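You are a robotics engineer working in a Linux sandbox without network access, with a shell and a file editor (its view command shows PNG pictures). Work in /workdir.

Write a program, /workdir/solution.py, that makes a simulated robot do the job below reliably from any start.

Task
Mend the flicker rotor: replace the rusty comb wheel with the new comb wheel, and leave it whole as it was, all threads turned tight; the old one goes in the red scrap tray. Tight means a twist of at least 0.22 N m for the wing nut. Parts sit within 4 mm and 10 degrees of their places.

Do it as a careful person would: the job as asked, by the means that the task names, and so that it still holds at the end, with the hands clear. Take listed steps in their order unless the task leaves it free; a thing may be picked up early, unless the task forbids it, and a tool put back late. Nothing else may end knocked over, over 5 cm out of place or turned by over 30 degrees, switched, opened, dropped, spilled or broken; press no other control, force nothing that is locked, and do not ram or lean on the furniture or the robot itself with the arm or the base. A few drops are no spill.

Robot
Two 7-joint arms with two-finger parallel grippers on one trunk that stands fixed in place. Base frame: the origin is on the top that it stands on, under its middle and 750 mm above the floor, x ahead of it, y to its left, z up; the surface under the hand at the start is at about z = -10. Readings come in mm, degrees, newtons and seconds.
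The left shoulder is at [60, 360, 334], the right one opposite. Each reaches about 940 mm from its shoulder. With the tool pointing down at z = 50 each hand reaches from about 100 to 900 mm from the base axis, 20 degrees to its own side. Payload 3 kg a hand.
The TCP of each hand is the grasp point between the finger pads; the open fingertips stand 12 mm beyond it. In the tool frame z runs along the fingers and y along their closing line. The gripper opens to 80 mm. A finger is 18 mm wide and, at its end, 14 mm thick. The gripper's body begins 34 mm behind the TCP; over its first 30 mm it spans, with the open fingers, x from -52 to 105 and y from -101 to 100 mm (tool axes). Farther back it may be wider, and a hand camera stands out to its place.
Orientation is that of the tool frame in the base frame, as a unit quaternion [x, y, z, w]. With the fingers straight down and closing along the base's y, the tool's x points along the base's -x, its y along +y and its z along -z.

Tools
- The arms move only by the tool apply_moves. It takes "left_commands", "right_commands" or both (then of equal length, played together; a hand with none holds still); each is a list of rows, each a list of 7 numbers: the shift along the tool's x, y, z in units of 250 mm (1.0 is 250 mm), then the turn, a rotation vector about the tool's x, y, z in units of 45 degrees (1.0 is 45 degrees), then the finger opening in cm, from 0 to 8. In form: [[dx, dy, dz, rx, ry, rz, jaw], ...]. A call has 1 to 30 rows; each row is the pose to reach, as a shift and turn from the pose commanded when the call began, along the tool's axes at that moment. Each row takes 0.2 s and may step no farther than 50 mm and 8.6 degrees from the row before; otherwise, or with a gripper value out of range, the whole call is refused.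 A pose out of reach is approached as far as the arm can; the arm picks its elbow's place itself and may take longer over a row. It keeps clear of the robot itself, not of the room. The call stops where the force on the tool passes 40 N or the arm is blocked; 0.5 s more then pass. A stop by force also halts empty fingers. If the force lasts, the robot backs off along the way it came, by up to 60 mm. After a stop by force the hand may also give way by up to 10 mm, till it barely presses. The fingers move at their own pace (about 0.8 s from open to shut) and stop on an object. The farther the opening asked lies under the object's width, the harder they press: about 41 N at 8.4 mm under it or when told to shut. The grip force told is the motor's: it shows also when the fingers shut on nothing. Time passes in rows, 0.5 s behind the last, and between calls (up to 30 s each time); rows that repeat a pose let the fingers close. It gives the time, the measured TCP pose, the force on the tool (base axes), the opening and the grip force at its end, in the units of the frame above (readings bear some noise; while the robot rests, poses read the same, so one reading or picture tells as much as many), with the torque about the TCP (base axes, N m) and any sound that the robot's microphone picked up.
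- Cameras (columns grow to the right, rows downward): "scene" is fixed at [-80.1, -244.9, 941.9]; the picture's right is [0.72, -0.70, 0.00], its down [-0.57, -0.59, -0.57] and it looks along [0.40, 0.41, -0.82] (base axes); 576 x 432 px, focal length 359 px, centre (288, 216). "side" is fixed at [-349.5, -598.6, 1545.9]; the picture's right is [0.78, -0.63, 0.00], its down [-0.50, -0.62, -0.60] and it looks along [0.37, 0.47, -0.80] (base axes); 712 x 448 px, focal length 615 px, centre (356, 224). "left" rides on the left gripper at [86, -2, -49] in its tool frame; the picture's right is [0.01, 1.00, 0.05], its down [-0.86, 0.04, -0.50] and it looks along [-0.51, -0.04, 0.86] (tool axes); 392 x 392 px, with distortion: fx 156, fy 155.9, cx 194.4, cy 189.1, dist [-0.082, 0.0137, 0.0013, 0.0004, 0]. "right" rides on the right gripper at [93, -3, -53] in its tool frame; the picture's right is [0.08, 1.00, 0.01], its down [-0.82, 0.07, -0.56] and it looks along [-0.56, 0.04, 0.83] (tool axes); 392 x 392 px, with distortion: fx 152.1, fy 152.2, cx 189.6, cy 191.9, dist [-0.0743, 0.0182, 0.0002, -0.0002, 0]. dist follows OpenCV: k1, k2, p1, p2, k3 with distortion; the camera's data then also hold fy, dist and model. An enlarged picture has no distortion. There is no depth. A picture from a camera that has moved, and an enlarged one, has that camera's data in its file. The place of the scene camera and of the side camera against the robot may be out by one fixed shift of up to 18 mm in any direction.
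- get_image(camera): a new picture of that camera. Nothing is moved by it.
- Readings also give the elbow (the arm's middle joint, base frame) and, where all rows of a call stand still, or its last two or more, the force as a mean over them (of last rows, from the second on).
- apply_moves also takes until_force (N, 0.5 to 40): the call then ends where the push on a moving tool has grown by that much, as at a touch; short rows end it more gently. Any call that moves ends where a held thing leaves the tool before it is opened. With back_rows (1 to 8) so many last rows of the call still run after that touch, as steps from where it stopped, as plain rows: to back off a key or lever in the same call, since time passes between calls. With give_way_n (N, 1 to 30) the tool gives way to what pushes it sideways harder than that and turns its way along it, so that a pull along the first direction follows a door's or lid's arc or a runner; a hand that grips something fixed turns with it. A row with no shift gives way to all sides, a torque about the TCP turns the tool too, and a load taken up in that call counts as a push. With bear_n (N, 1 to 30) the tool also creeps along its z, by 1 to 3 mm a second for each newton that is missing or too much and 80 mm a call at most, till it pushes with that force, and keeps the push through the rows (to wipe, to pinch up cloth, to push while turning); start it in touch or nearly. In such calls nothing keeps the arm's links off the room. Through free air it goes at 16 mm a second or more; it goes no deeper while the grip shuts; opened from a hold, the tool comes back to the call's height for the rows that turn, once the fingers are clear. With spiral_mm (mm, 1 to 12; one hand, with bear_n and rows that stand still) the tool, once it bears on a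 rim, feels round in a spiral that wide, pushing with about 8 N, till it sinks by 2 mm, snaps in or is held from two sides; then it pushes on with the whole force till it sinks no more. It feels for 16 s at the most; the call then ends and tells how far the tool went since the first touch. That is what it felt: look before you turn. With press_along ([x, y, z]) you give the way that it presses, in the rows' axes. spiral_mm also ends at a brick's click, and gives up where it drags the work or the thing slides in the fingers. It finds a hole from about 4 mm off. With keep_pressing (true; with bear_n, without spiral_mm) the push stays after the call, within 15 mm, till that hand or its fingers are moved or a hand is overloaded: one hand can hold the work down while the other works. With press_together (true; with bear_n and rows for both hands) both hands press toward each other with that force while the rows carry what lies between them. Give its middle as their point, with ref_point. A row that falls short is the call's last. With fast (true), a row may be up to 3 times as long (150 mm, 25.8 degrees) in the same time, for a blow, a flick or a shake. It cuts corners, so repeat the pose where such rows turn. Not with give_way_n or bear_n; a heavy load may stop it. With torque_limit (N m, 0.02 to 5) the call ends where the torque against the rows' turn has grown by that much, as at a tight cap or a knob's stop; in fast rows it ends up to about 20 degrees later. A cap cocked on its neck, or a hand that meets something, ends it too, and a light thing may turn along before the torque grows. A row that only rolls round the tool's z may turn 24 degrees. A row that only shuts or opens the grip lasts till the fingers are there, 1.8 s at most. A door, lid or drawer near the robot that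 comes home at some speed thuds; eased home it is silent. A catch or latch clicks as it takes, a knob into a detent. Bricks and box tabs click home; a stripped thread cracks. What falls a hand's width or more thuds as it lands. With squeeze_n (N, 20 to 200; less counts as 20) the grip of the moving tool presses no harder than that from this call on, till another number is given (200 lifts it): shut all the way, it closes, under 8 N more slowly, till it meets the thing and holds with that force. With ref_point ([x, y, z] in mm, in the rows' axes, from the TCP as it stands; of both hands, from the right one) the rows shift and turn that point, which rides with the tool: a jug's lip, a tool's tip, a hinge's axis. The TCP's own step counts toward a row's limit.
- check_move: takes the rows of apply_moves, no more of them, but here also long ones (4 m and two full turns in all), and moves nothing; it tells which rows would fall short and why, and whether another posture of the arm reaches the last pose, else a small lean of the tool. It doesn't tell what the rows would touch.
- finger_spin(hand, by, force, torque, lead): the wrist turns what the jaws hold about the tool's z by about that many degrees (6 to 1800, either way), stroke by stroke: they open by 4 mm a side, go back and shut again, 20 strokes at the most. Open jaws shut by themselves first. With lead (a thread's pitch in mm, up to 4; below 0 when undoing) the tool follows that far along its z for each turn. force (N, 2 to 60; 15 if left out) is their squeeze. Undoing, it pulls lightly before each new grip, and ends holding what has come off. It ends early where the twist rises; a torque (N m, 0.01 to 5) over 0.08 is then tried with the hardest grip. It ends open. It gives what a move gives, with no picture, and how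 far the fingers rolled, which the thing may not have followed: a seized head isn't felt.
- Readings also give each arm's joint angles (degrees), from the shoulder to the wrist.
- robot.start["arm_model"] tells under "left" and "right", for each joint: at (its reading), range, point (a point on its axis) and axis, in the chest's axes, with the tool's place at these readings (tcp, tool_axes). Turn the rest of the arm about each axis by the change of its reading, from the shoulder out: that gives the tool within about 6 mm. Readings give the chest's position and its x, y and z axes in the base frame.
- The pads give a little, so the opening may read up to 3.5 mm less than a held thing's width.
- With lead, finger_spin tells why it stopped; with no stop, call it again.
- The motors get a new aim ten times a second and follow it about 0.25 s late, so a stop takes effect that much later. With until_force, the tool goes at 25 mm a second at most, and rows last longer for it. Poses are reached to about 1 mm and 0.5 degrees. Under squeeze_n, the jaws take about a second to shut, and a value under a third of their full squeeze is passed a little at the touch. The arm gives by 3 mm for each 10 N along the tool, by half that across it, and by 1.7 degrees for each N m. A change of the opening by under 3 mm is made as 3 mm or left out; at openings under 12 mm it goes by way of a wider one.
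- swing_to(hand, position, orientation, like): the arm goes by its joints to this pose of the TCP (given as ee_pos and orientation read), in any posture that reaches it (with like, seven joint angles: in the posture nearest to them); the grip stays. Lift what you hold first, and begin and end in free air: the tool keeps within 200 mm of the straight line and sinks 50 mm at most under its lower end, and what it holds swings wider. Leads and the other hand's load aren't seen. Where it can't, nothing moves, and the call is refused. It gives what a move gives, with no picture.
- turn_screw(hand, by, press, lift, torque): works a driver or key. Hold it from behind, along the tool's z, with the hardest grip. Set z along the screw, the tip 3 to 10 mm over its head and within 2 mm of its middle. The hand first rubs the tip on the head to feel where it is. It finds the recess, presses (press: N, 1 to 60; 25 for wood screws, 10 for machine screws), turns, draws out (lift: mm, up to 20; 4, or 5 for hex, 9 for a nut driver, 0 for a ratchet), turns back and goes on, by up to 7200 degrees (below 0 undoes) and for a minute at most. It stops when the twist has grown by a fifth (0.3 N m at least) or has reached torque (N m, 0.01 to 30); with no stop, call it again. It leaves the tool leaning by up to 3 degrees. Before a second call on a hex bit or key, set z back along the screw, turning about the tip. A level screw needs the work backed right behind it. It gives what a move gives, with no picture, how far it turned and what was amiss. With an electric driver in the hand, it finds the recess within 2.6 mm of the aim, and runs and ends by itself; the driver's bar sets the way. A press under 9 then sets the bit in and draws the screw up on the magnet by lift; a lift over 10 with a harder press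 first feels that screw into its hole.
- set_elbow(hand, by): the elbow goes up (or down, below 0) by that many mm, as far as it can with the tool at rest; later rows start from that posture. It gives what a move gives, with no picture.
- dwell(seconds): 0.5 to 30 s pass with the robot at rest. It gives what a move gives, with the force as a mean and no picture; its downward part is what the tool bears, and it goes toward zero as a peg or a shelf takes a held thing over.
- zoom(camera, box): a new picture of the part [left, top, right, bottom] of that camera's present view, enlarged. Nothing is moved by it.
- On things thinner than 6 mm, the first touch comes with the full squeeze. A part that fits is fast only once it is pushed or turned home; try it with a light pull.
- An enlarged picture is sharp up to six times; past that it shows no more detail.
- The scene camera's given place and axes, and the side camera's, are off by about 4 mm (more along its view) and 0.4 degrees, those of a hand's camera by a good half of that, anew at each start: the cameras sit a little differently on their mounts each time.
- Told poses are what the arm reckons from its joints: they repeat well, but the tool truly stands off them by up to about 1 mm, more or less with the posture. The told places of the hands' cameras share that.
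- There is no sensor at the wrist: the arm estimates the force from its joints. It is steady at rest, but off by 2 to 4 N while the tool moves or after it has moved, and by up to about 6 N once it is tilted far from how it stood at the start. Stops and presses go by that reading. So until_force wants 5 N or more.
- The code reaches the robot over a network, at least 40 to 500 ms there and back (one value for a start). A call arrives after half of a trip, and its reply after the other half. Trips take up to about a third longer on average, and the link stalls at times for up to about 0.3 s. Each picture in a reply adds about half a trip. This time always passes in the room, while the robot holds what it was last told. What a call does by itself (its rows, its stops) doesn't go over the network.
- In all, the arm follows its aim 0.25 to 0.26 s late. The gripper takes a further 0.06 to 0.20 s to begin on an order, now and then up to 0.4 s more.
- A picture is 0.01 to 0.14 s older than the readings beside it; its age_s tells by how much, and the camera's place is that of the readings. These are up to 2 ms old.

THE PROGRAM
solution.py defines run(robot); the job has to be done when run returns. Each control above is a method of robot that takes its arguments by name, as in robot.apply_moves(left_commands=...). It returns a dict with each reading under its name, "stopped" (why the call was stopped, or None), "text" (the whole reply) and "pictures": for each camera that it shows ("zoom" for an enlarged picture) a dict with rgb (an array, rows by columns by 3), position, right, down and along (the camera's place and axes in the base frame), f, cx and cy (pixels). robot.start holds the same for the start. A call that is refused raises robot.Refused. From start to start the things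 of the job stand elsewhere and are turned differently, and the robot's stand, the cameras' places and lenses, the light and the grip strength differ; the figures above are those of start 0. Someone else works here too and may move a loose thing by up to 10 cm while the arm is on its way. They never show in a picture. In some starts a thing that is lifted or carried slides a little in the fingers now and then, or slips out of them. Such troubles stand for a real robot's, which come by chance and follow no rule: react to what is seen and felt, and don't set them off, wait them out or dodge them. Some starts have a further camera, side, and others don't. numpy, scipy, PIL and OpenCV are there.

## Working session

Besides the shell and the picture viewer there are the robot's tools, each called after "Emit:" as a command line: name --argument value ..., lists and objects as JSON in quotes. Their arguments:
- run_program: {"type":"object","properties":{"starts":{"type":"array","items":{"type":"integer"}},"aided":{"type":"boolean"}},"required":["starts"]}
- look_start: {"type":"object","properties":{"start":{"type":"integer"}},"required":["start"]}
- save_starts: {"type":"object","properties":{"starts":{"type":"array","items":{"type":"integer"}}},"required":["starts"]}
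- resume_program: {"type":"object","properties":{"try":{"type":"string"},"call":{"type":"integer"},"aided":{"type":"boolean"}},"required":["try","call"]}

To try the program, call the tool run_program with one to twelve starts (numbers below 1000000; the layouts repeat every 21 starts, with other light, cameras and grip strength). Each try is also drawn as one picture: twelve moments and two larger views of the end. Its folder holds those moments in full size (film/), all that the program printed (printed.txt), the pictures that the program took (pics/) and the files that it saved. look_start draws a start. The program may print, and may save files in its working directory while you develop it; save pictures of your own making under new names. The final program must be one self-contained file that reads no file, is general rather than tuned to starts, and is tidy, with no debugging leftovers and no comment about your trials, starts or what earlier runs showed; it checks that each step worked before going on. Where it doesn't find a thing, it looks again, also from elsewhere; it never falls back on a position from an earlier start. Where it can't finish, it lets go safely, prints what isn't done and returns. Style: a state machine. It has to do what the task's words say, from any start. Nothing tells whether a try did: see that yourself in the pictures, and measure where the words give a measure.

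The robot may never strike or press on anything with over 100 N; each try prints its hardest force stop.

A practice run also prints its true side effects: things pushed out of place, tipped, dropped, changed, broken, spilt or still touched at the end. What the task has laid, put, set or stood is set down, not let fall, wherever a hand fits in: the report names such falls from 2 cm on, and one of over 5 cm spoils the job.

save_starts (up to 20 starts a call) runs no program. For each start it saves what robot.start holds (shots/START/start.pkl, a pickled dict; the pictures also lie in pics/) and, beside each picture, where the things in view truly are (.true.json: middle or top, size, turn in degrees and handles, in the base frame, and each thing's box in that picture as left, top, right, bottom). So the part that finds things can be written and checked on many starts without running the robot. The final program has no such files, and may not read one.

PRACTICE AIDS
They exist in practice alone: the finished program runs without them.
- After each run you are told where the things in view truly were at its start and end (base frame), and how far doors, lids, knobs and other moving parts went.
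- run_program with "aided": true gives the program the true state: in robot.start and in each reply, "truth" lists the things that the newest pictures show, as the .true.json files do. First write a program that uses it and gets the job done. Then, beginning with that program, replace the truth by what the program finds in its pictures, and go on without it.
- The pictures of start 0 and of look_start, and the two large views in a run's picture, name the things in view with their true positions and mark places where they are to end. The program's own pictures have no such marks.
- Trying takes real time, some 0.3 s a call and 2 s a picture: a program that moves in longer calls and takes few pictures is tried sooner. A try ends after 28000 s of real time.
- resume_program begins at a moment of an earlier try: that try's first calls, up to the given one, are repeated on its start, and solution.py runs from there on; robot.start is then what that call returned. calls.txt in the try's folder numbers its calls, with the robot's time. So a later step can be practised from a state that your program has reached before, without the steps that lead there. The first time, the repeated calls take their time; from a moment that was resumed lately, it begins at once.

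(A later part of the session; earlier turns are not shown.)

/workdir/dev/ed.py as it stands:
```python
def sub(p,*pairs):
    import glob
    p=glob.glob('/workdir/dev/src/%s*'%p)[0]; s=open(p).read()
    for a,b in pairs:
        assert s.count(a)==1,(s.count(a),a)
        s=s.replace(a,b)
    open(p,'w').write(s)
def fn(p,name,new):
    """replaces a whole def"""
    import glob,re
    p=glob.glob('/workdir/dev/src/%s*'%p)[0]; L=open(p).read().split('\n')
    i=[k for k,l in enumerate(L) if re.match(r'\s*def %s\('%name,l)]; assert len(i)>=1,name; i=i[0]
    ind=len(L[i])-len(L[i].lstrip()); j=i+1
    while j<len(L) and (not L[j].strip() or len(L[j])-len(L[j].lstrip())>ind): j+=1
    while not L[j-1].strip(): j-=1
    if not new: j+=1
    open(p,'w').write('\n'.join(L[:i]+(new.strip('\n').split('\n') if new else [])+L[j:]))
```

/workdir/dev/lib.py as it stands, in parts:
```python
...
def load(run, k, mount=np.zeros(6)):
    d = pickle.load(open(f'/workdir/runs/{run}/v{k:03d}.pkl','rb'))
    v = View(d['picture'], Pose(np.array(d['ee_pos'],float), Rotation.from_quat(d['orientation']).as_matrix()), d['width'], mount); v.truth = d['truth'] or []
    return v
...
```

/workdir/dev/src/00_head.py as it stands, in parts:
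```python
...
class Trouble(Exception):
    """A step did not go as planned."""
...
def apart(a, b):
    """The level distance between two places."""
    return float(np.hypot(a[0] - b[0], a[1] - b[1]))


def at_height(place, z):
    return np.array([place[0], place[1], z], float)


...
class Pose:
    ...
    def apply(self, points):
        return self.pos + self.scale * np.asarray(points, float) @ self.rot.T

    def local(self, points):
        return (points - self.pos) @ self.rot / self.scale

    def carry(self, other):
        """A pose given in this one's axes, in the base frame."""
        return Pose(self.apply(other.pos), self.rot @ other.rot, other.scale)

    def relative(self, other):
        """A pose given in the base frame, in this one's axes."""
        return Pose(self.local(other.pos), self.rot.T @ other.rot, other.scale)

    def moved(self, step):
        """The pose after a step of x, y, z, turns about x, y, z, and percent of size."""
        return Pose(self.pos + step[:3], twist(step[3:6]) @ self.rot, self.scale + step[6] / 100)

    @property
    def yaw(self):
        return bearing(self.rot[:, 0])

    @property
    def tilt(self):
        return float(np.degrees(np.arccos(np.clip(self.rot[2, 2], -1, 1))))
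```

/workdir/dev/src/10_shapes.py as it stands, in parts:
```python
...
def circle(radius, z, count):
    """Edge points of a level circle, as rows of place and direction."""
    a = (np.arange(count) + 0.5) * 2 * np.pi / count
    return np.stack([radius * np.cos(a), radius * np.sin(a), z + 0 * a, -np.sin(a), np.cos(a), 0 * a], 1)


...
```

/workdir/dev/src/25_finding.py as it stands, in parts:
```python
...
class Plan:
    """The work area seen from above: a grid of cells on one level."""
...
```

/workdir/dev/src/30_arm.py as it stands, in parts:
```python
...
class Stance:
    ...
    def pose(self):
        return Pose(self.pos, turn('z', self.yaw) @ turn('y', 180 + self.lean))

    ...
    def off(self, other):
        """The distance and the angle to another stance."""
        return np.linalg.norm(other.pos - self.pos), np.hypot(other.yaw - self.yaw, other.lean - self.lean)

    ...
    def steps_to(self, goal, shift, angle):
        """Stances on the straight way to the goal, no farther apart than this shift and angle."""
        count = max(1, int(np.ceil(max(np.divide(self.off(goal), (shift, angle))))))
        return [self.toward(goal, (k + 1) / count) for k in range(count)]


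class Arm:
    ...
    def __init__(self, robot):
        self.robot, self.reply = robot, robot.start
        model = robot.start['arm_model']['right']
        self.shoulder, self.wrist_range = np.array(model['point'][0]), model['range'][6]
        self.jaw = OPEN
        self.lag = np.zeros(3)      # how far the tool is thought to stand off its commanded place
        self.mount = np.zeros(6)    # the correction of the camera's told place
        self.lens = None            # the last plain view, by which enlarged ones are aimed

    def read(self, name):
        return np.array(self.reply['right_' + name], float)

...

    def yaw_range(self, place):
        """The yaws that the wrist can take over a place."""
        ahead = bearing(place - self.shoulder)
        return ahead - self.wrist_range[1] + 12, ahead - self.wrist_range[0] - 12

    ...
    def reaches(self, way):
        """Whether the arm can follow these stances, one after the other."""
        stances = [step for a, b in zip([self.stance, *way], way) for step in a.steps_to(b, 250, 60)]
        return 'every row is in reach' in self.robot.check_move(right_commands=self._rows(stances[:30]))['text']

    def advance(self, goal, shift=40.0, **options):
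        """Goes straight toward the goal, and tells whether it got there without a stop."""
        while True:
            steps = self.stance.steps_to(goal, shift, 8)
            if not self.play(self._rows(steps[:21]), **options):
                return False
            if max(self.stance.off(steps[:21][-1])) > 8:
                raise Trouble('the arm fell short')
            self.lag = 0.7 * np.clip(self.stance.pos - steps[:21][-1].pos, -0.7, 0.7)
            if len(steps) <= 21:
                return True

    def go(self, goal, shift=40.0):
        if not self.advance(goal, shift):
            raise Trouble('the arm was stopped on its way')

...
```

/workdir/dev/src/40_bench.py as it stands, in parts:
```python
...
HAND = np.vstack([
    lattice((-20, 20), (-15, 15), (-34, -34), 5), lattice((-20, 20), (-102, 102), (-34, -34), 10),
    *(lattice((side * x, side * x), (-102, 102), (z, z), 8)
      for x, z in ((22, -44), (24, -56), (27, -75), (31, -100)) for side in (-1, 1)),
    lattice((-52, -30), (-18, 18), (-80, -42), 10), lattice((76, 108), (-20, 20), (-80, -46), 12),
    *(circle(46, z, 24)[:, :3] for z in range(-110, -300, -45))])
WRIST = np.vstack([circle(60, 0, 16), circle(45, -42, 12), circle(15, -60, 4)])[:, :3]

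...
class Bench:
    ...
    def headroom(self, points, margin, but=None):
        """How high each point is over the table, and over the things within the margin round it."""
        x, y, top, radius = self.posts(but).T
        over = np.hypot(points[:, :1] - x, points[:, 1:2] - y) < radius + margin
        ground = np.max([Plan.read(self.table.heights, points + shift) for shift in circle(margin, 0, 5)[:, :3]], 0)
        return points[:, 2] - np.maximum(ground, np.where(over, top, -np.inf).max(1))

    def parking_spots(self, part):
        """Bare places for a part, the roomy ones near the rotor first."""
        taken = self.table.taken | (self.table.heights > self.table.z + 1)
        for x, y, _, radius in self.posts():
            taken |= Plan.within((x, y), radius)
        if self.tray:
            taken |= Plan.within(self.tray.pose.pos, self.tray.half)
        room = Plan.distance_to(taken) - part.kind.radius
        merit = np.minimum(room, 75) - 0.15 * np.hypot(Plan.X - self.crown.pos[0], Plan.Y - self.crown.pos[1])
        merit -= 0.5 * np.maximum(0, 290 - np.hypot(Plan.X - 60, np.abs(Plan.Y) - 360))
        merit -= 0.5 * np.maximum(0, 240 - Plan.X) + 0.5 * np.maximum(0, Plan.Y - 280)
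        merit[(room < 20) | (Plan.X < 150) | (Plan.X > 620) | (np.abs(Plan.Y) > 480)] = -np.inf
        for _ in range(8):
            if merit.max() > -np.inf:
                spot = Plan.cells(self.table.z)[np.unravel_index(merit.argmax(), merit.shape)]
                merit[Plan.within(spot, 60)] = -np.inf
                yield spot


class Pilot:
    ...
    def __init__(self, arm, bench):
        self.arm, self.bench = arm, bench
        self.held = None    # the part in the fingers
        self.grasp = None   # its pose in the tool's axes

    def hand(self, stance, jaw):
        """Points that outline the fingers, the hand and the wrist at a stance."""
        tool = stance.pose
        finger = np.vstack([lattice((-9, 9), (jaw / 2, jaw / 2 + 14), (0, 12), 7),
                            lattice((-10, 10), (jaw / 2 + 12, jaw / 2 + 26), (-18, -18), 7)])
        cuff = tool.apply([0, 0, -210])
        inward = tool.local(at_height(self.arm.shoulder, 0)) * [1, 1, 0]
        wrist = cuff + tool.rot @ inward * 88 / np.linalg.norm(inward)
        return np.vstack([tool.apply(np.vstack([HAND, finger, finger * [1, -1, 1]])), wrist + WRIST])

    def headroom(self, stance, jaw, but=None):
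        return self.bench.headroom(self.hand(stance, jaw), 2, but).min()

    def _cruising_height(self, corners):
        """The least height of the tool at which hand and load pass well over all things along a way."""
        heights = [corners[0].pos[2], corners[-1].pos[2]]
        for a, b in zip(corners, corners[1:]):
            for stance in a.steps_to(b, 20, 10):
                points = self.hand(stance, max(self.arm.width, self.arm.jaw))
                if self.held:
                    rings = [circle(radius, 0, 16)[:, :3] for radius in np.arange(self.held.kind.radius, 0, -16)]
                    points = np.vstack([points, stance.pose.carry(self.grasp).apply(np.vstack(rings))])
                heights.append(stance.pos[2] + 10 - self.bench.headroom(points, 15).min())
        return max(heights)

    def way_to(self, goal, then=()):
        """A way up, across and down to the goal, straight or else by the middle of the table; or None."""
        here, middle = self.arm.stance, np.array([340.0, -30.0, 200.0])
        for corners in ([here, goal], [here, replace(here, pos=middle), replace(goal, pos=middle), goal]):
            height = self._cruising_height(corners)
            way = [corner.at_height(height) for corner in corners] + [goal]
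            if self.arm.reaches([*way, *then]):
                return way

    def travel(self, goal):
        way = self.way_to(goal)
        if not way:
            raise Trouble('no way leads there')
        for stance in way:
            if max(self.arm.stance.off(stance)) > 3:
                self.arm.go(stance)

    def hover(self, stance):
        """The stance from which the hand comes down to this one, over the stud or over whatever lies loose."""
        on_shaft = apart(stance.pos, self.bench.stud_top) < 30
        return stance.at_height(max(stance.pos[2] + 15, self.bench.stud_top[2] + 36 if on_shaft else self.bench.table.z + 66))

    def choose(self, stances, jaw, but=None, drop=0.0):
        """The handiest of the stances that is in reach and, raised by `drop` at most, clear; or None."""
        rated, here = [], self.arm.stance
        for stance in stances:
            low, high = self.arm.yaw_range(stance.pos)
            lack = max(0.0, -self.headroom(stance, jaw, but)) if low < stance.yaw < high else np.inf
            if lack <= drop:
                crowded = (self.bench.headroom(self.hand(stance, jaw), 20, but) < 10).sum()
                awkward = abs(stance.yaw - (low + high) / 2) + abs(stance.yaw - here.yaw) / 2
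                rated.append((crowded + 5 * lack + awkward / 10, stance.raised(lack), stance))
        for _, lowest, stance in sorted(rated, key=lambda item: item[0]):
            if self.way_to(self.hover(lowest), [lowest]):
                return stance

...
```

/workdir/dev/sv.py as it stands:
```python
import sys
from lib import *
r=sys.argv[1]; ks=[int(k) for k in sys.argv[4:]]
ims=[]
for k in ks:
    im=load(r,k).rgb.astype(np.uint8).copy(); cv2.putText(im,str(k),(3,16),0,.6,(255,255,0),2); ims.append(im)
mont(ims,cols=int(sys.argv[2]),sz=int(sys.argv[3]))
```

View /workdir/runs/017_start7/film.png

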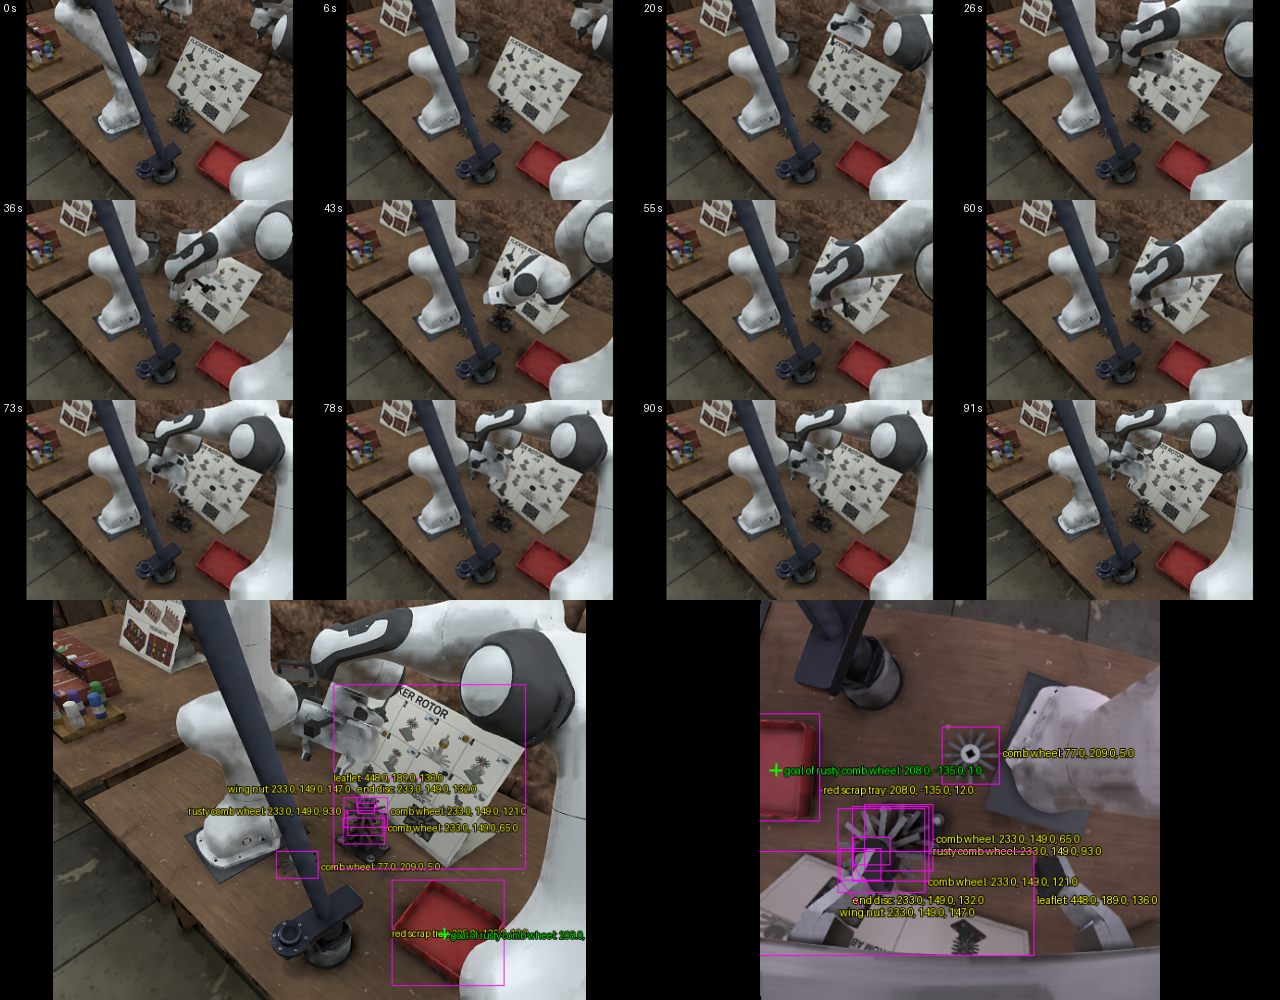

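```bash
cd /workdir; grep -n "STATE PUT_ON wing nut" -A75 runs/017_start2/log.txt | cut -c1-330; cat runs/017_start2/printed.txt
```

```text
422:STATE PUT_ON wing nut
423-    378 apply 3  t 480.4 [283.5 -23.8 176.8] yaw 101.6 lean -0.3 F [-2.5 -1.5 -1.7] Tz -0.13 w 16.7
424-    379 apply 8  t 482.7 [315.4 136.2 176. ] yaw 157.7 lean 0.3 F [-1.3 -2.5 -0.5] Tz -0.13 w 16.7
425-    380 zoom v050 {'box': [72, 177, 286, 392]}
426-in_fingers 0.61 -0.0 [ 0.1 -0.   0.1] 0.36
427-grasp wing nut 0.61 [-0.86, 0.44, -0.01] yaw 0.11 tilt 0.22 y 0.25
428-    381 apply 2  t 484.2 [315.5 136.4 164.5] yaw 158.1 lean -0.0 F [-0.4 -2.3 -0.3] Tz -0.07 w 16.7
429-    382 apply 1  t 485.1 [315.6 136.6 160. ] yaw 157.7 lean 0.2 F [-2.8 -2.2  0.1] Tz -0.16 w 16.7
430-    383 apply 7 {'until_force': 6.0} t 487.2 [315.  136.5 150.4] yaw 157.6 lean 0.1 F [-2.2 -2.3  0.7] Tz 0.05 w 16.7 stopped in row 7 TOUCH
431-thread_on [-0.9 -0.1 -1.6]
432-    384 apply 12 {'bear_n': 5, 'press_along': [-0.0, -0.0, 1.0]} t 490.3 [315.  136.5 150.1] yaw 67.7 lean 0.2 F [-5.1 -7.   7. ] Tz 0.0 w 16.7
433-    385 apply 12 {'bear_n': 5, 'press_along': [-0.0, 0.0, 1.0]} t 493.4 [315.2 136.6 149.6] yaw -22.5 lean 0.4 F [-4.9 -6.1  2.9] Tz -0.1 w 16.7
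434-    386 apply 7 {'until_force': 7} t 495.4 [315.2 136.5 149.7] yaw -22.5 lean 0.4 F [-2.3 -3.2 -1.2] Tz -0.12 w 16.7 stopped in row 6 TOUCH
435-    387 apply 1  t 496.7 [315.9 137.  149.8] yaw -22.5 lean 0.1 F [-1.7 -2.9  0.9] Tz -0.02 w 35.6
436-    388 apply 3  t 498.0 [316.3 136.5 185.9] yaw -22.5 lean 0.4 F [-1.1 -2.2 -1.7] Tz -0.12 w 35.6
437-    389 zoom v051 {'box': [104, 160, 260, 316]}
438-nut 0.64 (array([-0. , -0.1,  5.5]), 158) [([315.0, 137.0, 146.0], 158.0, 0, 135.0)]
439-STATE DECIDE wing nut
440-STATE TIGHTEN wing nut
441-    391 apply 1  t 500.1 [316.3 136.4 195.4] yaw -22.5 lean 0.4 F [-1.6 -2.1 -0.8] Tz -0.06 w 55.6
442-    392 apply 21  t 505.1 [314.7 137.2 195.5] yaw 145.1 lean 0.4 F [-1.7 -0.4 -0.3] Tz -0.2 w 55.6
443-    393 apply 1  t 506.1 [315.2 137.1 195.2] yaw 152.8 lean -0.4 F [-1.7 -3.7 -1.4] Tz -0.15 w 55.6
444-    394 zoom v052 {'box': [110, 156, 257, 304]}
445-nut 0.77 (array([-0. , -0. ,  5.1]), 158) [([315.0, 137.0, 146.0], 158.0, 0, 135.0)]
446-    395 apply 1  t 507.6 [315.8 136.4 179.7] yaw 157.9 lean -0.1 F [-1.9 -3.  -2.1] Tz -0.09 w 55.6
447-    396 apply 11 {'until_force': 6.0} t 510.5 [315.7 136.6 149.9] yaw 157.9 lean 0.3 F [-2.3 -1.8 -1. ] Tz -0.01 w 55.6
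448-    397 apply 1  t 511.8 [315.5 136.4 149.8] yaw 157.9 lean 0.3 F [-2.7 -2.7 -1.2] Tz -0.01 w 16.7
449-    398 apply 15 {'torque_limit': 0.45} t 515.5 [314.8 136.2 149.2] yaw 17.8 lean 0.0 F [-0.1 -2.7  1.3] Tz -0.01 w 16.7
450-    399 apply 1  t 516.8 [314.8 136.2 149.1] yaw 17.8 lean 0.0 F [-0.3 -3.   1.3] Tz 0.03 w 55.6
451-    400 apply 8  t 519.2 [315.6 136.6 150.1] yaw 198.1 lean 0.4 F [-1.7 -0.4  0.1] Tz -0.14 w 55.6
452-    401 apply 1  t 520.1 [314.6 136.5 149.3] yaw 197.6 lean -0.2 F [-0.4 -2.2  0.3] Tz -0.01 w 55.6
453-    402 apply 1  t 521.4 [314.7 136.2 149.3] yaw 197.6 lean -0.2 F [-0.6 -3.2  1.1] Tz -0.03 w 16.7
454-    403 apply 19 {'torque_limit': 0.45} t 525.9 [315.6 136.6 148.8] yaw 17.4 lean 0.1 F [ 3.6  1.4 -0.6] Tz 0.0 w 16.7
455-    404 apply 1  t 527.7 [315.6 136.6 148.8] yaw 17.2 lean 0.1 F [ 0.1 -1.6 -1.7] Tz -0.04 w 55.6
456-    405 apply 8  t 530.0 [314.3 136.8 149. ] yaw 197.8 lean -0.2 F [-1.7 -3.  -1.6] Tz -0.03 w 55.6
457-    406 apply 1  t 530.9 [316.  136.3 148.7] yaw 197.2 lean -0.2 F [-2.3 -1.  -0.4] Tz -0.02 w 55.6
458-    407 apply 1  t 532.2 [315.7 136.6 148.8] yaw 197.2 lean 0.2 F [-0.5  0.   0.5] Tz -0.08 w 16.7
459-    408 apply 18 {'torque_limit': 0.45} t 536.6 [314.8 136.4 148.4] yaw 17.5 lean 0.1 F [-4.3 -6.  -0.3] Tz -0.1 w 16.7
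460-    409 apply 1  t 537.9 [315.5 136.7 148.1] yaw 17.4 lean 0.1 F [-1.4 -2.4 -1.1] Tz -0.15 w 55.6
461-    410 apply 8  t 540.2 [315.4 136.3 148.3] yaw 198.1 lean 0.1 F [-1.8 -0.8 -1.6] Tz -0.06 w 55.6
462-    411 apply 1  t 541.1 [315.3 136.6 148.3] yaw 197.1 lean 0.1 F [-1.4 -0.5 -1.2] Tz -0.01 w 55.6
463-    412 apply 1  t 542.5 [315.3 136.5 148.3] yaw 197.1 lean 0.1 F [-1.9 -2.4 -1.5] Tz -0.03 w 16.7
464-    413 apply 18 {'torque_limit': 0.45} t 546.8 [315.  136.4 147.9] yaw 17.1 lean 0.1 F [-0.5 -2.   0.6] Tz -0.09 w 16.7
465-    414 apply 1  t 548.3 [315.  136.4 147.9] yaw 17.2 lean 0.1 F [-0.4 -1.3 -0.4] Tz -0.05 w 55.6
466-    415 apply 8  t 550.6 [315.4 137.2 147.9] yaw 197.7 lean -0.1 F [-1.  -2.5  0.1] Tz 0.0 w 55.6
467-    416 apply 1  t 551.6 [314.7 136.6 147.9] yaw 196.8 lean -0.3 F [-1.6 -1.7  0.3] Tz -0.06 w 55.6
468-    417 apply 1  t 552.9 [314.9 136.6 147.8] yaw 196.8 lean -0.3 F [-1.7 -1.8  0.5] Tz -0.06 w 16.7
469-    418 apply 18 {'torque_limit': 0.45} t 557.2 [315.4 136.3 147.4] yaw 17.1 lean -0.2 F [2.4 0.5 0.4] Tz -0.02 w 16.7
470-    419 apply 1  t 558.9 [315.4 136.4 147.3] yaw 16.9 lean -0.2 F [-1.9 -2.5  0.5] Tz 0.02 w 55.6
471-    420 apply 8  t 561.3 [315.1 135.9 147.7] yaw 197.9 lean 0.1 F [-0.8 -1.5  1. ] Tz -0.06 w 55.6
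472-    421 apply 1  t 562.3 [314.9 137.2 146.7] yaw 196.4 lean -0.3 F [-1.8 -3.7 -0.9] Tz -0.19 w 55.6
473-    422 apply 1  t 563.6 [314.8 136.3 146.3] yaw 196.6 lean -0.2 F [-0.7 -5.7  0. ] Tz -0.09 w 16.7
474-    423 apply 18 {'torque_limit': 0.45} t 568.3 [315.4 136.6 146.1] yaw 17.0 lean -0.0 F [ 0.1 -5.5  0.5] Tz -0.08 w 16.7
475-    424 apply 1  t 569.7 [315.  137.1 146.1] yaw 17.0 lean -0.0 F [-0.8 -0.9 -0.7] Tz -0.07 w 55.6
476-    425 apply 8  t 572.0 [314.2 137.5 146.6] yaw 197.8 lean -0.1 F [-0.5 -1.2  0.5] Tz 0.01 w 55.6
477-    426 apply 1  t 572.9 [315.5 135.5 146.7] yaw 196.4 lean 0.0 F [-0.1 -2.   0. ] Tz -0.03 w 55.6
478-    427 apply 1  t 574.6 [315.4 136.6 146.7] yaw 196.4 lean 0.0 F [-1.   0.8  1.6] Tz -0.12 w 16.7
479-    428 apply 18 {'torque_limit': 0.45} t 578.9 [314.9 136.3 145.9] yaw 17.1 lean 0.1 F [-2.4 -0.3  1.4] Tz 0.04 w 16.6
480-    429 apply 1  t 580.2 [315.4 135.6 145.2] yaw 17.0 lean 0.1 F [-2.  -2.4 -0.3] Tz 0.09 w 55.6
481-    430 apply 8  t 582.6 [316.1 135.9 146. ] yaw 197.4 lean 0.1 F [ 0.3 -1.3 -0.1] Tz -0.14 w 55.6
482-    431 apply 1  t 583.5 [314.5 137.1 145.7] yaw 196.8 lean 0.0 F [-1.9 -0.1  0. ] Tz 0.01 w 55.6
483-    432 apply 1  t 584.8 [315.1 136.4 145.7] yaw 196.8 lean 0.0 F [-0.8 -3.3  1. ] Tz -0.1 w 16.6
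484-    433 apply 18 {'torque_limit': 0.45} t 589.1 [315.4 136.5 145.2] yaw 17.5 lean -0.0 F [ 2.3 -1.   0.3] Tz -0.03 w 16.6
485-    434 apply 1  t 590.5 [315.  136.7 145. ] yaw 17.9 lean 0.1 F [-0.6 -0.5 -1.1] Tz 0.06 w 55.6
486-    435 apply 8  t 592.8 [314.7 136.4 146.1] yaw 197.9 lean -0.2 F [-1.  -2.4 -0.9] Tz -0.1 w 55.6
487-    436 apply 1  t 593.7 [314.9 137.2 144.7] yaw 197.2 lean 0.1 F [-2.2 -2.4  0.3] Tz 0.08 w 55.6
488-    437 apply 1  t 595.2 [315.2 136.7 144.6] yaw 197.2 lean 0.0 F [-1.6 -3.1  0.1] Tz 0.02 w 16.6
489-    438 apply 18 {'torque_limit': 0.45} t 599.6 [315.7 136.7 144.1] yaw 17.4 lean 0.0 F [-1.5 -7.6 -1.2] Tz 0.0 w 15.7
490-    439 apply 1  t 601.7 [315.6 136.7 143.9] yaw 17.1 lean 0.0 F [-3.1 -3.2 -0.2] Tz -0.06 w 56.0
491-    440 apply 8  t 604.0 [315.9 137.1 144.3] yaw 198.1 lean 0.1 F [-1.7 -2.1 -1.3] Tz 0.02 w 56.0
492-    441 apply 1  t 605.0 [314.1 136.8 144.2] yaw 196.8 lean 0.0 F [-0.6 -2.2 -0.6] Tz -0.09 w 56.0
493-    442 apply 1  t 606.3 [314.5 136.3 144. ] yaw 196.8 lean 0.0 F [-1.  -6.  -0.7] Tz -0.09 w 15.8
494-    443 apply 18 {'torque_limit': 0.45} t 613.0 [315.7 136.7 143.3] yaw 17.2 lean -0.2 F [ 1.8 -0.5 -1.2] Tz -0.05 w 15.8
495-    444 apply 1  t 614.8 [315.7 136.7 143.2] yaw 17.1 lean -0.1 F [-2.4  0.5 -1.2] Tz -0.19 w 56.0
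496-    445 apply 8  t 617.2 [314.3 136.5 144.3] yaw 197.5 lean 0.0 F [-1.2 -1.  -0.4] Tz 0.08 w 56.0
497-    446 apply 1  t 618.1 [315.2 136.8 143. ] yaw 197.2 lean 0.0 F [-0.5 -2.4  1.4] Tz 0.14 w 56.0
trouble PICK_UP upper spacer the arm fell short
The rotor is mended.
```

```bash
cd /workdir; grep -n "left the tool" -B9 -A1 runs/016_start1/log.txt | cut -c1-300; grep -l "left the tool" runs/*/*.txt
```

```text
170-    162 apply 21 {'until_force': 6.0} t 214.3 [363.5 128.9 130.9] yaw 105.1 lean -0.1 F [0.  0.2 2.8] Tz 0.01 w 48.8
171-    163 apply 2 {'until_force': 6.0} t 215.4 [362.6 128.7 124.9] yaw 105.1 lean -0.2 F [ 0.6 -0.7  2.6] Tz -0.09 w 48.8
172-    164 apply 1  t 216.7 [363.4 128.9 124.8] yaw 105.1 lean -0.2 F [ 1.3 -0.7  2.1] Tz -0.09 w 29.6
173-    165 zoom v025 {'box': [118, 142, 294, 318]}
174-in_fingers 0.44 -0.01 [ 0.2  0.5 -0.2] 1.2
175-grasp top wheel 0.44 [0.22, 0.85, -0.17] yaw -0.62 tilt 0.0 y 0.56
176-    166 apply 11 {'until_force': 28} t 221.5 [363.6 129.  176.5] yaw 105.1 lean -0.2 F [ 1.4 -0.1  0.9] Tz -0.07 w 29.6
177-STATE DECIDE top wheel
178-STATE PARK top wheel
179:    169 apply 10  t 223.7 [405.5 -33.5 176.8] yaw 85.1 lean -0.4 F [-0.4 -0.7  2.6] Tz -0.09 w 0.0 heard: thud stopped in row 5 (right hand): the held thing left the tool
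180-TROUBLE PARK the fingers are empty
--
350-STATE RECOVER rusty wheel
351-    342 apply 3 {'until_force': 25} t 404.3 [ 255.1 -103.6  228.7] yaw 89.9 lean 14.8 F [-2.3  1.1  0.1] Tz -0.11 w 29.0
352-STATE DECIDE rusty wheel
353-STATE SCRAP rusty wheel
354-    345 apply 7  t 406.9 [ 258.8 -210.3  228.5] yaw 45.3 lean 36.8 F [-1.6 -0.5  0.6] Tz 0.03 w 29.0
355-    346 apply 4  t 408.4 [ 258.8 -209.1   84.3] yaw 45.2 lean 36.0 F [-2.  -1.3  2.4] Tz -0.03 w 29.0
356-    347 get_image v059 {}
357-tray [ 4. -4. -4.] 0.19 [([259.0, -215.0, 12.0], -93.0, 0, -3.0)]
358-    350 apply 4  t 410.9 [ 258.4 -208.   214. ] yaw 44.8 lean 35.8 F [-2.2 -1.3  1.1] Tz -0.01 w 28.9
359:    351 apply 7  t 411.5 [ 259.1 -205.3  214.2] yaw 46.3 lean 35.5 F [-2.  -0.6  1.9] Tz 0.0 w 0.0 heard: thud stopped in row 1 (right hand): the held thing left the tool
360-TROUBLE SCRAP the fingers are empty
runs/016_start1/log.txt
```

```bash
cd /workdir; tail -18 runs/017_start2/log.txt | cut -c1-330; grep -n "STATE UNSCREW" -A14 runs/017_start2/log.txt | cut -c1-230; grep -h "torque_limit\|crack" runs/00[2-9]*/printed.txt runs/01[0-2]*/printed.txt | cut -c1-250 | tail -8
```

```text
    443 apply 18 {'torque_limit': 0.45} t 613.0 [315.7 136.7 143.3] yaw 17.2 lean -0.2 F [ 1.8 -0.5 -1.2] Tz -0.05 w 15.8
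    444 apply 1  t 614.8 [315.7 136.7 143.2] yaw 17.1 lean -0.1 F [-2.4  0.5 -1.2] Tz -0.19 w 56.0
    445 apply 8  t 617.2 [314.3 136.5 144.3] yaw 197.5 lean 0.0 F [-1.2 -1.  -0.4] Tz 0.08 w 56.0
    446 apply 1  t 618.1 [315.2 136.8 143. ] yaw 197.2 lean 0.0 F [-0.5 -2.4  1.4] Tz 0.14 w 56.0
    447 apply 1  t 619.5 [315.2 136.4 143.1] yaw 197.4 lean -0.0 F [ 0.6 -4.2  1.1] Tz 0.21 w 15.8
    448 apply 18 {'torque_limit': 0.45} t 621.6 [315.2 136.3 143. ] yaw 140.8 lean -0.3 F [-1.4 -1.1  1. ] Tz 0.45 w 16.9 stopped in row 7 (right hand): the torque grew by the amount asked
    449 apply 23 {'torque_limit': 0.6} t 622.9 [315.1 136.4 143. ] yaw 140.1 lean -0.1 F [-1.4 -3.4 -0.4] Tz 0.32 w 17.1 stopped in row 3 (right hand): the torque grew by the amount asked
    450 apply 1  t 624.2 [315.1 136.3 143. ] yaw 139.5 lean -0.2 F [-1.7 -2.2  0.4] Tz -0.2 w 56.2
    451 apply 2  t 625.3 [315.3 136.2 191.2] yaw 139.5 lean -0.2 F [-0.5 -2.4 -1.4] Tz -0.07 w 56.2
STATE DECIDE wing nut
STATE INSPECT wing nut
    454 apply 1  t 626.7 [315.4 136.  225.9] yaw 139.5 lean -0.2 F [-0.5 -1.1  0.5] Tz -0.07 w 56.2
    455 apply 4  t 628.3 [288.3 182.8 225.4] yaw 119.7 lean 15.2 F [-0.5 -2.5 -0.7] Tz -0.03 w 56.2
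    456 zoom v053 {'box': [125, 114, 245, 234]}
nut 0.77 (array([ 0.4,  0.1, -0.9]), 177) [([315.0, 137.0, 140.0], 177.0, 0, 129.0)]
final nut gap [ 0.4  0.1 -0.9]
    457 apply 3  t 630.3 [288.  182.3 330.2] yaw 119.9 lean 15.1 F [ 0.1 -0.2 -0.1] Tz -0.05 w 56.2
real 514.23 cpu 19.17
48:STATE UNSCREW wing nut
49-    55 apply 5  t 59.6 [315.6 135.9 208.6] yaw 62.8 lean -0.5 F [-2.4 -3.4 -2.7] Tz -0.14 w 56.0
50-    56 apply 1  t 60.5 [314.4 136.1 194.9] yaw 62.7 lean 0.4 F [ 0.7 -1.9  0.2] Tz 0.02 w 56.0
51-    57 zoom v015 {'box': [111, 160, 255, 304]}
52-nut 0.83 (array([-0.2,  0.1, -0.4]), 96) [([315.0, 137.0, 140.0], -84.0, 0, 129.0)]
53-    58 apply 5  t 62.8 [315.2 136.5 179.9] yaw 96.5 lean 0.3 F [ 0.1 -2.2 -0.2] Tz -0.14 w 56.0
54-    59 apply 12 {'until_force': 6.0} t 65.9 [315.1 136.8 143.7] yaw 96.2 lean -0.2 F [-1.1 -3.   0.1] Tz -0.03 w 56.0
55-    60 apply 1  t 67.4 [315.1 136.8 143.8] yaw 95.8 lean -0.2 F [-2.4 -2.4 -0.1] Tz -0.04 w 16.7
56-    61 apply 5  t 69.2 [314.7 136.3 144.1] yaw 197.6 lean -0.2 F [-0.4 -2.3  1.1] Tz -0.13 w 16.7
57-    62 apply 9 {'until_force': 7} t 70.8 [314.7 136.3 144.1] yaw 197.5 lean 0.0 F [-0.9 -2.   1.4] Tz -0.2 w 16.7 stopped in row 4 TOUCH
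58-    63 apply 1  t 72.1 [314.7 136.3 144.1] yaw 197.5 lean 0.0 F [ 0.  -1.   1.6] Tz -0.2 w 55.6
59-    64 apply 8  t 74.4 [314.6 136.6 143.2] yaw 17.0 lean -0.1 F [-1.4 -0.8 -1.6] Tz -0.05 w 55.6
60-    65 apply 1  t 75.3 [314.9 137.  144.7] yaw 18.4 lean -0.1 F [-1.7 -1.6 -0.6] Tz -0.05 w 55.6
61-    66 apply 1  t 76.8 [315.  136.6 144.7] yaw 18.4 lean -0.1 F [-2.2 -3.2 -1.1] Tz -0.06 w 16.7
62-    67 apply 8  t 79.2 [315.5 136.7 145.5] yaw 198.4 lean 0.2 F [-0.6 -4.  -0.2] Tz -0.07 w 16.7
go [315.  137.  145.8] 20 {'torque_limit': 0.45} | t 193.1 [315.5 136.6 146.3] yaw 19.6 z [ 0.02 -0.11] F [3.2, -2.2, 0.6] T [0.24, -0.02, -0.07] w 15.8 30.9 j7 48.7  
go [315.  137.  145.2] 20 {'torque_limit': 0.45} | t 201.2 [315.8 136.7 145. ] yaw 19.6 z [0. 0.] F [3.1, -2.7, 0.1] T [0.25, -0.21, -0.12] w 15.8 31.6 j7 48.9  
go [315.  137.  144.6] 20 {'torque_limit': 0.45} | t 209.6 [315.6 136.8 144.8] yaw 19.8 z [ 0.25 -0.07] F [0.7, -1.7, -0.9] T [0.32, -0.19, -0.12] w 15.8 30.8 j7 49.3  
go [315. 137. 144.] 20 {'torque_limit': 0.45} | t 217.3 [315.5 136.7 144. ] yaw 19.7 z [ 0.15 -0.21] F [2.7, -2.5, -0.5] T [0.2, -0.02, -0.14] w 15.8 31.3 j7 49.5  
go [315.  137.  143.4] 20 {'torque_limit': 0.45} | t 224.9 [315.6 136.8 143.4] yaw 19.7 z [ 0.13 -0.09] F [4.1, -1.2, -0.1] T [0.09, -0.03, -0.18] w 15.8 31.1 j7 49.0  
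go [315.  137.  142.7] 20 {'torque_limit': 0.45} | t 233.1 [315.4 136.9 142.7] yaw 20.0 z [ 0.4  -0.28] F [2.8, -3.0, -1.3] T [0.18, -0.11, -0.05] w 15.8 30.9 j7 49.3  
go [315.  137.  142.1] 20 {'torque_limit': 0.45} | t 240.3 [314.4 136.7 142.8] yaw 167.4 z [ 0.09 -0.24] F [-3.1, -1.7, -0.5] T [0.15, -0.24, 0.33] w 16.0 30.0 j7 -87.7 in row 3 (right hand): the torque grew by the amount asked 
go [315.  137.  142.7] 147 {'torque_limit': 0.45} | t 248.4 [315.1 136.8 142.6] yaw 160.7 z [-0.04 -0.23] F [-1.0, -0.8, 0.0] T [0.21, -0.15, -0.11] w 16.6 31.2 j7 -81.8 in row 8 (right hand): the torque grew by the amount asked 
```

```bash
cd /workdir; python3 - <<'E'
import json,glob
names=set()
for f in glob.glob('shots/*/pics/*.true.json'):
    d=json.load(open(f))
    for t in (d if isinstance(d,list) else d.get('things',d)): names.add(t['name'])
print(sorted(names))
E
cd dev; python3 - <<'E'
from ed import *
sub('40',
("""        self.grasp = None   # its pose in the tool's axes
""","""        self.grasp = None   # its pose in the tool's axes
        self.came_from = arm.stance
        self.missed = []    # stances that the arm did not get to
"""),
("""        cuff = tool.apply([0, 0, -210])
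        inward = tool.local(at_height(self.arm.shoulder, 0)) * [1, 1, 0]
        wrist = cuff + tool.rot @ inward * 88 / np.linalg.norm(inward)
        return np.vstack([tool.apply(np.vstack([HAND, finger, finger * [1, -1, 1]])), wrist + WRIST])
""","""        return np.vstack([stance.pose.apply(np.vstack([HAND, finger, finger * [1, -1, 1]])), self.arm.wrist(stance) + WRIST])
"""),
("""        tool = stance.pose
        finger =""","""        finger ="""),
("0.5 * np.maximum(0, 290 - np.hypot(Plan.X - 60, np.abs(Plan.Y) - 360))","np.maximum(0, 330 - np.hypot(Plan.X - 60, np.abs(Plan.Y) - 360))"),
("""            lack = max(0.0, -self.headroom(stance, jaw, but)) if low < stance.yaw < high else np.inf
""","""            if not low < stance.yaw < high or self.is_cramped(self.hover(stance)):
                continue
            lack = max(0.0, -self.headroom(stance, jaw, but))
"""),
("""    def choose(self""","""    def is_cramped(self, stance):
        \"\"\"Whether the elbow would be folded to its end, or the arm has fallen short of such a stance before.\"\"\"
        return (np.linalg.norm(self.arm.wrist(stance) - self.arm.shoulder) < 222
                or any(max(stance.off(missed)) < 35 for missed in self.missed))

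    def choose(self"""),
("WRIST = np","CROSSINGS = np.array([[340.0, -30.0, 0.0], [210.0, 10.0, 0.0]])    # places where the hand can turn freely\nWRIST = np"),
)
fn('40','_cruising_height','''
    def _leg(self, start, end):
        """Both stances at the least height at which hand and load pass well over all things between them."""
        height = max(start.pos[2], end.pos[2])
        for stance in start.steps_to(end, 20, 10):
            points = self.hand(stance, max(self.arm.width, self.arm.jaw))
            if self.held:
                rings = [circle(radius, 0, 16)[:, :3] for radius in np.arange(self.held.kind.radius, 0, -16)]
                points = np.vstack([points, stance.pose.carry(self.grasp).apply(np.vstack(rings))])
            height = max(height, stance.pos[2] + 10 - self.bench.headroom(points, 15).min())
        return [start.at_height(height), end.at_height(height)]
''')
fn('40','way_to','''
    def way_to(self, goal, then=()):
        """A way up, across and down to the goal: straight, by a crossing, or back the way it came first; or None."""
        here = self.arm.stance
        routes = [[here]] + [[*start, replace(start[-1], pos=at_height(crossing, start[-1].pos[2])),
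                              replace(goal, pos=at_height(crossing, goal.pos[2]))]
                             for start, crossing in (([here], CROSSINGS[0]), ([here], CROSSINGS[1]),
                                                     ([here, self.came_from], CROSSINGS[0]))]
        for route in routes:
            way = [stance for a, b in zip(route, [*route[1:], goal]) for stance in self._leg(a, b)] + [goal]
            if self.arm.reaches([*way, *then]):
                return way
''')
fn('40','travel','''
    def travel(self, goal):
        way = self.way_to(goal)
        self.missed.append(goal)
        if not way:
            raise Trouble('no way leads there')
        if apart(self.arm.stance.pos, goal.pos) > 60:
            self.came_from = self.arm.stance
        for stance in way:
            if max(self.arm.stance.off(stance)) > 3:
                self.arm.go(stance)
        self.missed.pop()
''')
sub('40',("np.array([[340.0, -30.0, 0.0], [210.0, 10.0, 0.0]])","(340, -30), (210, 10)"))
sub('30',("""    def yaw_range(""","""    @property
    def twist(self):
        \"\"\"The torque that resists a turn to the right.\"\"\"
        return float(self.read('ft_torque')[2])

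    def wrist(self, stance):
        \"\"\"About where the middle of the wrist lies at a stance.\"\"\"
        tool = stance.pose
        inward = tool.local(at_height(self.shoulder, 0))[:2]
        return tool.apply([*(inward * 88 / np.linalg.norm(inward)), -210])

    def yaw_range("""))
E
```

```text
['brass spacer', 'comb wheel', 'end disc', 'flicker case', 'leaflet', 'red scrap tray', 'red scrap tray inside', 'rusty comb wheel', 'wing nut']
```

```bash
cd /workdir/dev; python3 - <<'E'
from ed import *
sub('40',("        self.missed = []    # stances that the arm did not get to\n",""),("        self.missed.append(goal)\n",""),("        self.missed.pop()\n",""),("self.is_cramped(","self.arm.is_cramped("))
fn('40','is_cramped','')
sub('30',("""by which enlarged ones are aimed
""","""by which enlarged ones are aimed
        self.missed = []            # stances that the arm has fallen short of
"""),("""                raise Trouble('the arm fell short')""","""                self.missed.append(goal)
                raise Trouble('the arm fell short')"""),
("""    def yaw_range(""","""    def is_cramped(self, stance):
        \"\"\"Whether the elbow would be folded to its end, or the arm has fallen short of such a stance before.\"\"\"
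        return (np.linalg.norm(self.wrist(stance) - self.shoulder) < 222
                or any(max(stance.off(missed)) < 35 for missed in self.missed))

    def yaw_range("""))
E
grep -n "STATE\|zoom\|get_image" ../runs/017_start2/log.txt | sed -n 25,90p | cut -c1-50 | tr '\n' ';' | sed 's/  */ /g; s/{[^;]*//g'; python3 sv.py 017_start2 3 392 13 14 33 36 40 44
```

```text
134: 136 zoom v018 ;136:STATE DECIDE wing nut;137:STATE TAKE_OFF end disc;140: 141 zoom v019 ;144: 144 zoom v020 ;148:STATE DECIDE end disc;149:STATE PARK end disc;152: 150 get_image v021 ;155: 153 zoom v022 ;163: 158 zoom v023 ;165:STATE DECIDE end disc;166:STATE TAKE_OFF top wheel;169: 163 zoom v024 ;175: 167 zoom v025 ;179:STATE DECIDE top wheel;180:STATE PARK top wheel;183: 173 get_image v026 ;186: 176 zoom v027 ;194: 181 zoom v028 ;196:STATE DECIDE top wheel;197:STATE TAKE_OFF upper spacer;200: 186 zoom v029 ;205: 190 zoom v030 ;209:STATE DECIDE upper spacer;210:STATE PARK upper spacer;215: 198 get_image v031 ;218: 201 zoom v032 ;226: 206 zoom v033 ;228:STATE DECIDE upper spacer;229:STATE TAKE_OFF rusty wheel;232: 211 zoom v034 ;236: 216 zoom v035 ;241:STATE DECIDE rusty wheel;242:STATE SCRAP rusty wheel;245: 225 get_image v036 ;252:STATE DECIDE rusty wheel;253:STATE PICK_UP new wheel;257: 235 zoom v037 ;263:STATE DECIDE new wheel;264:STATE PUT_ON new wheel;267: 244 zoom v038 ;277: 251 zoom v039 ;279:STATE DECIDE new wheel;280:STATE PICK_UP upper spacer;298:STATE RECOVER upper spacer;301:STATE DECIDE upper spacer;302:STATE PICK_UP upper spacer;335: 306 zoom v040 ;341:STATE DECIDE upper spacer;342:STATE PUT_ON upper spacer;345: 315 zoom v041 ;355: 322 zoom v042 ;357:STATE DECIDE upper spacer;358:STATE PICK_UP top wheel;361: 327 zoom v043 ;367:STATE DECIDE top wheel;368:STATE PUT_ON top wheel;371: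 336 zoom v044 ;380: 342 zoom v045 ;382:STATE DECIDE top wheel;383:STATE PICK_UP end disc;390: 351 zoom v046 ;396:STATE DECIDE end disc;397:STATE PUT_ON end disc;400: 360 zoom v047 ;409: 366 zoom v048 ;
```

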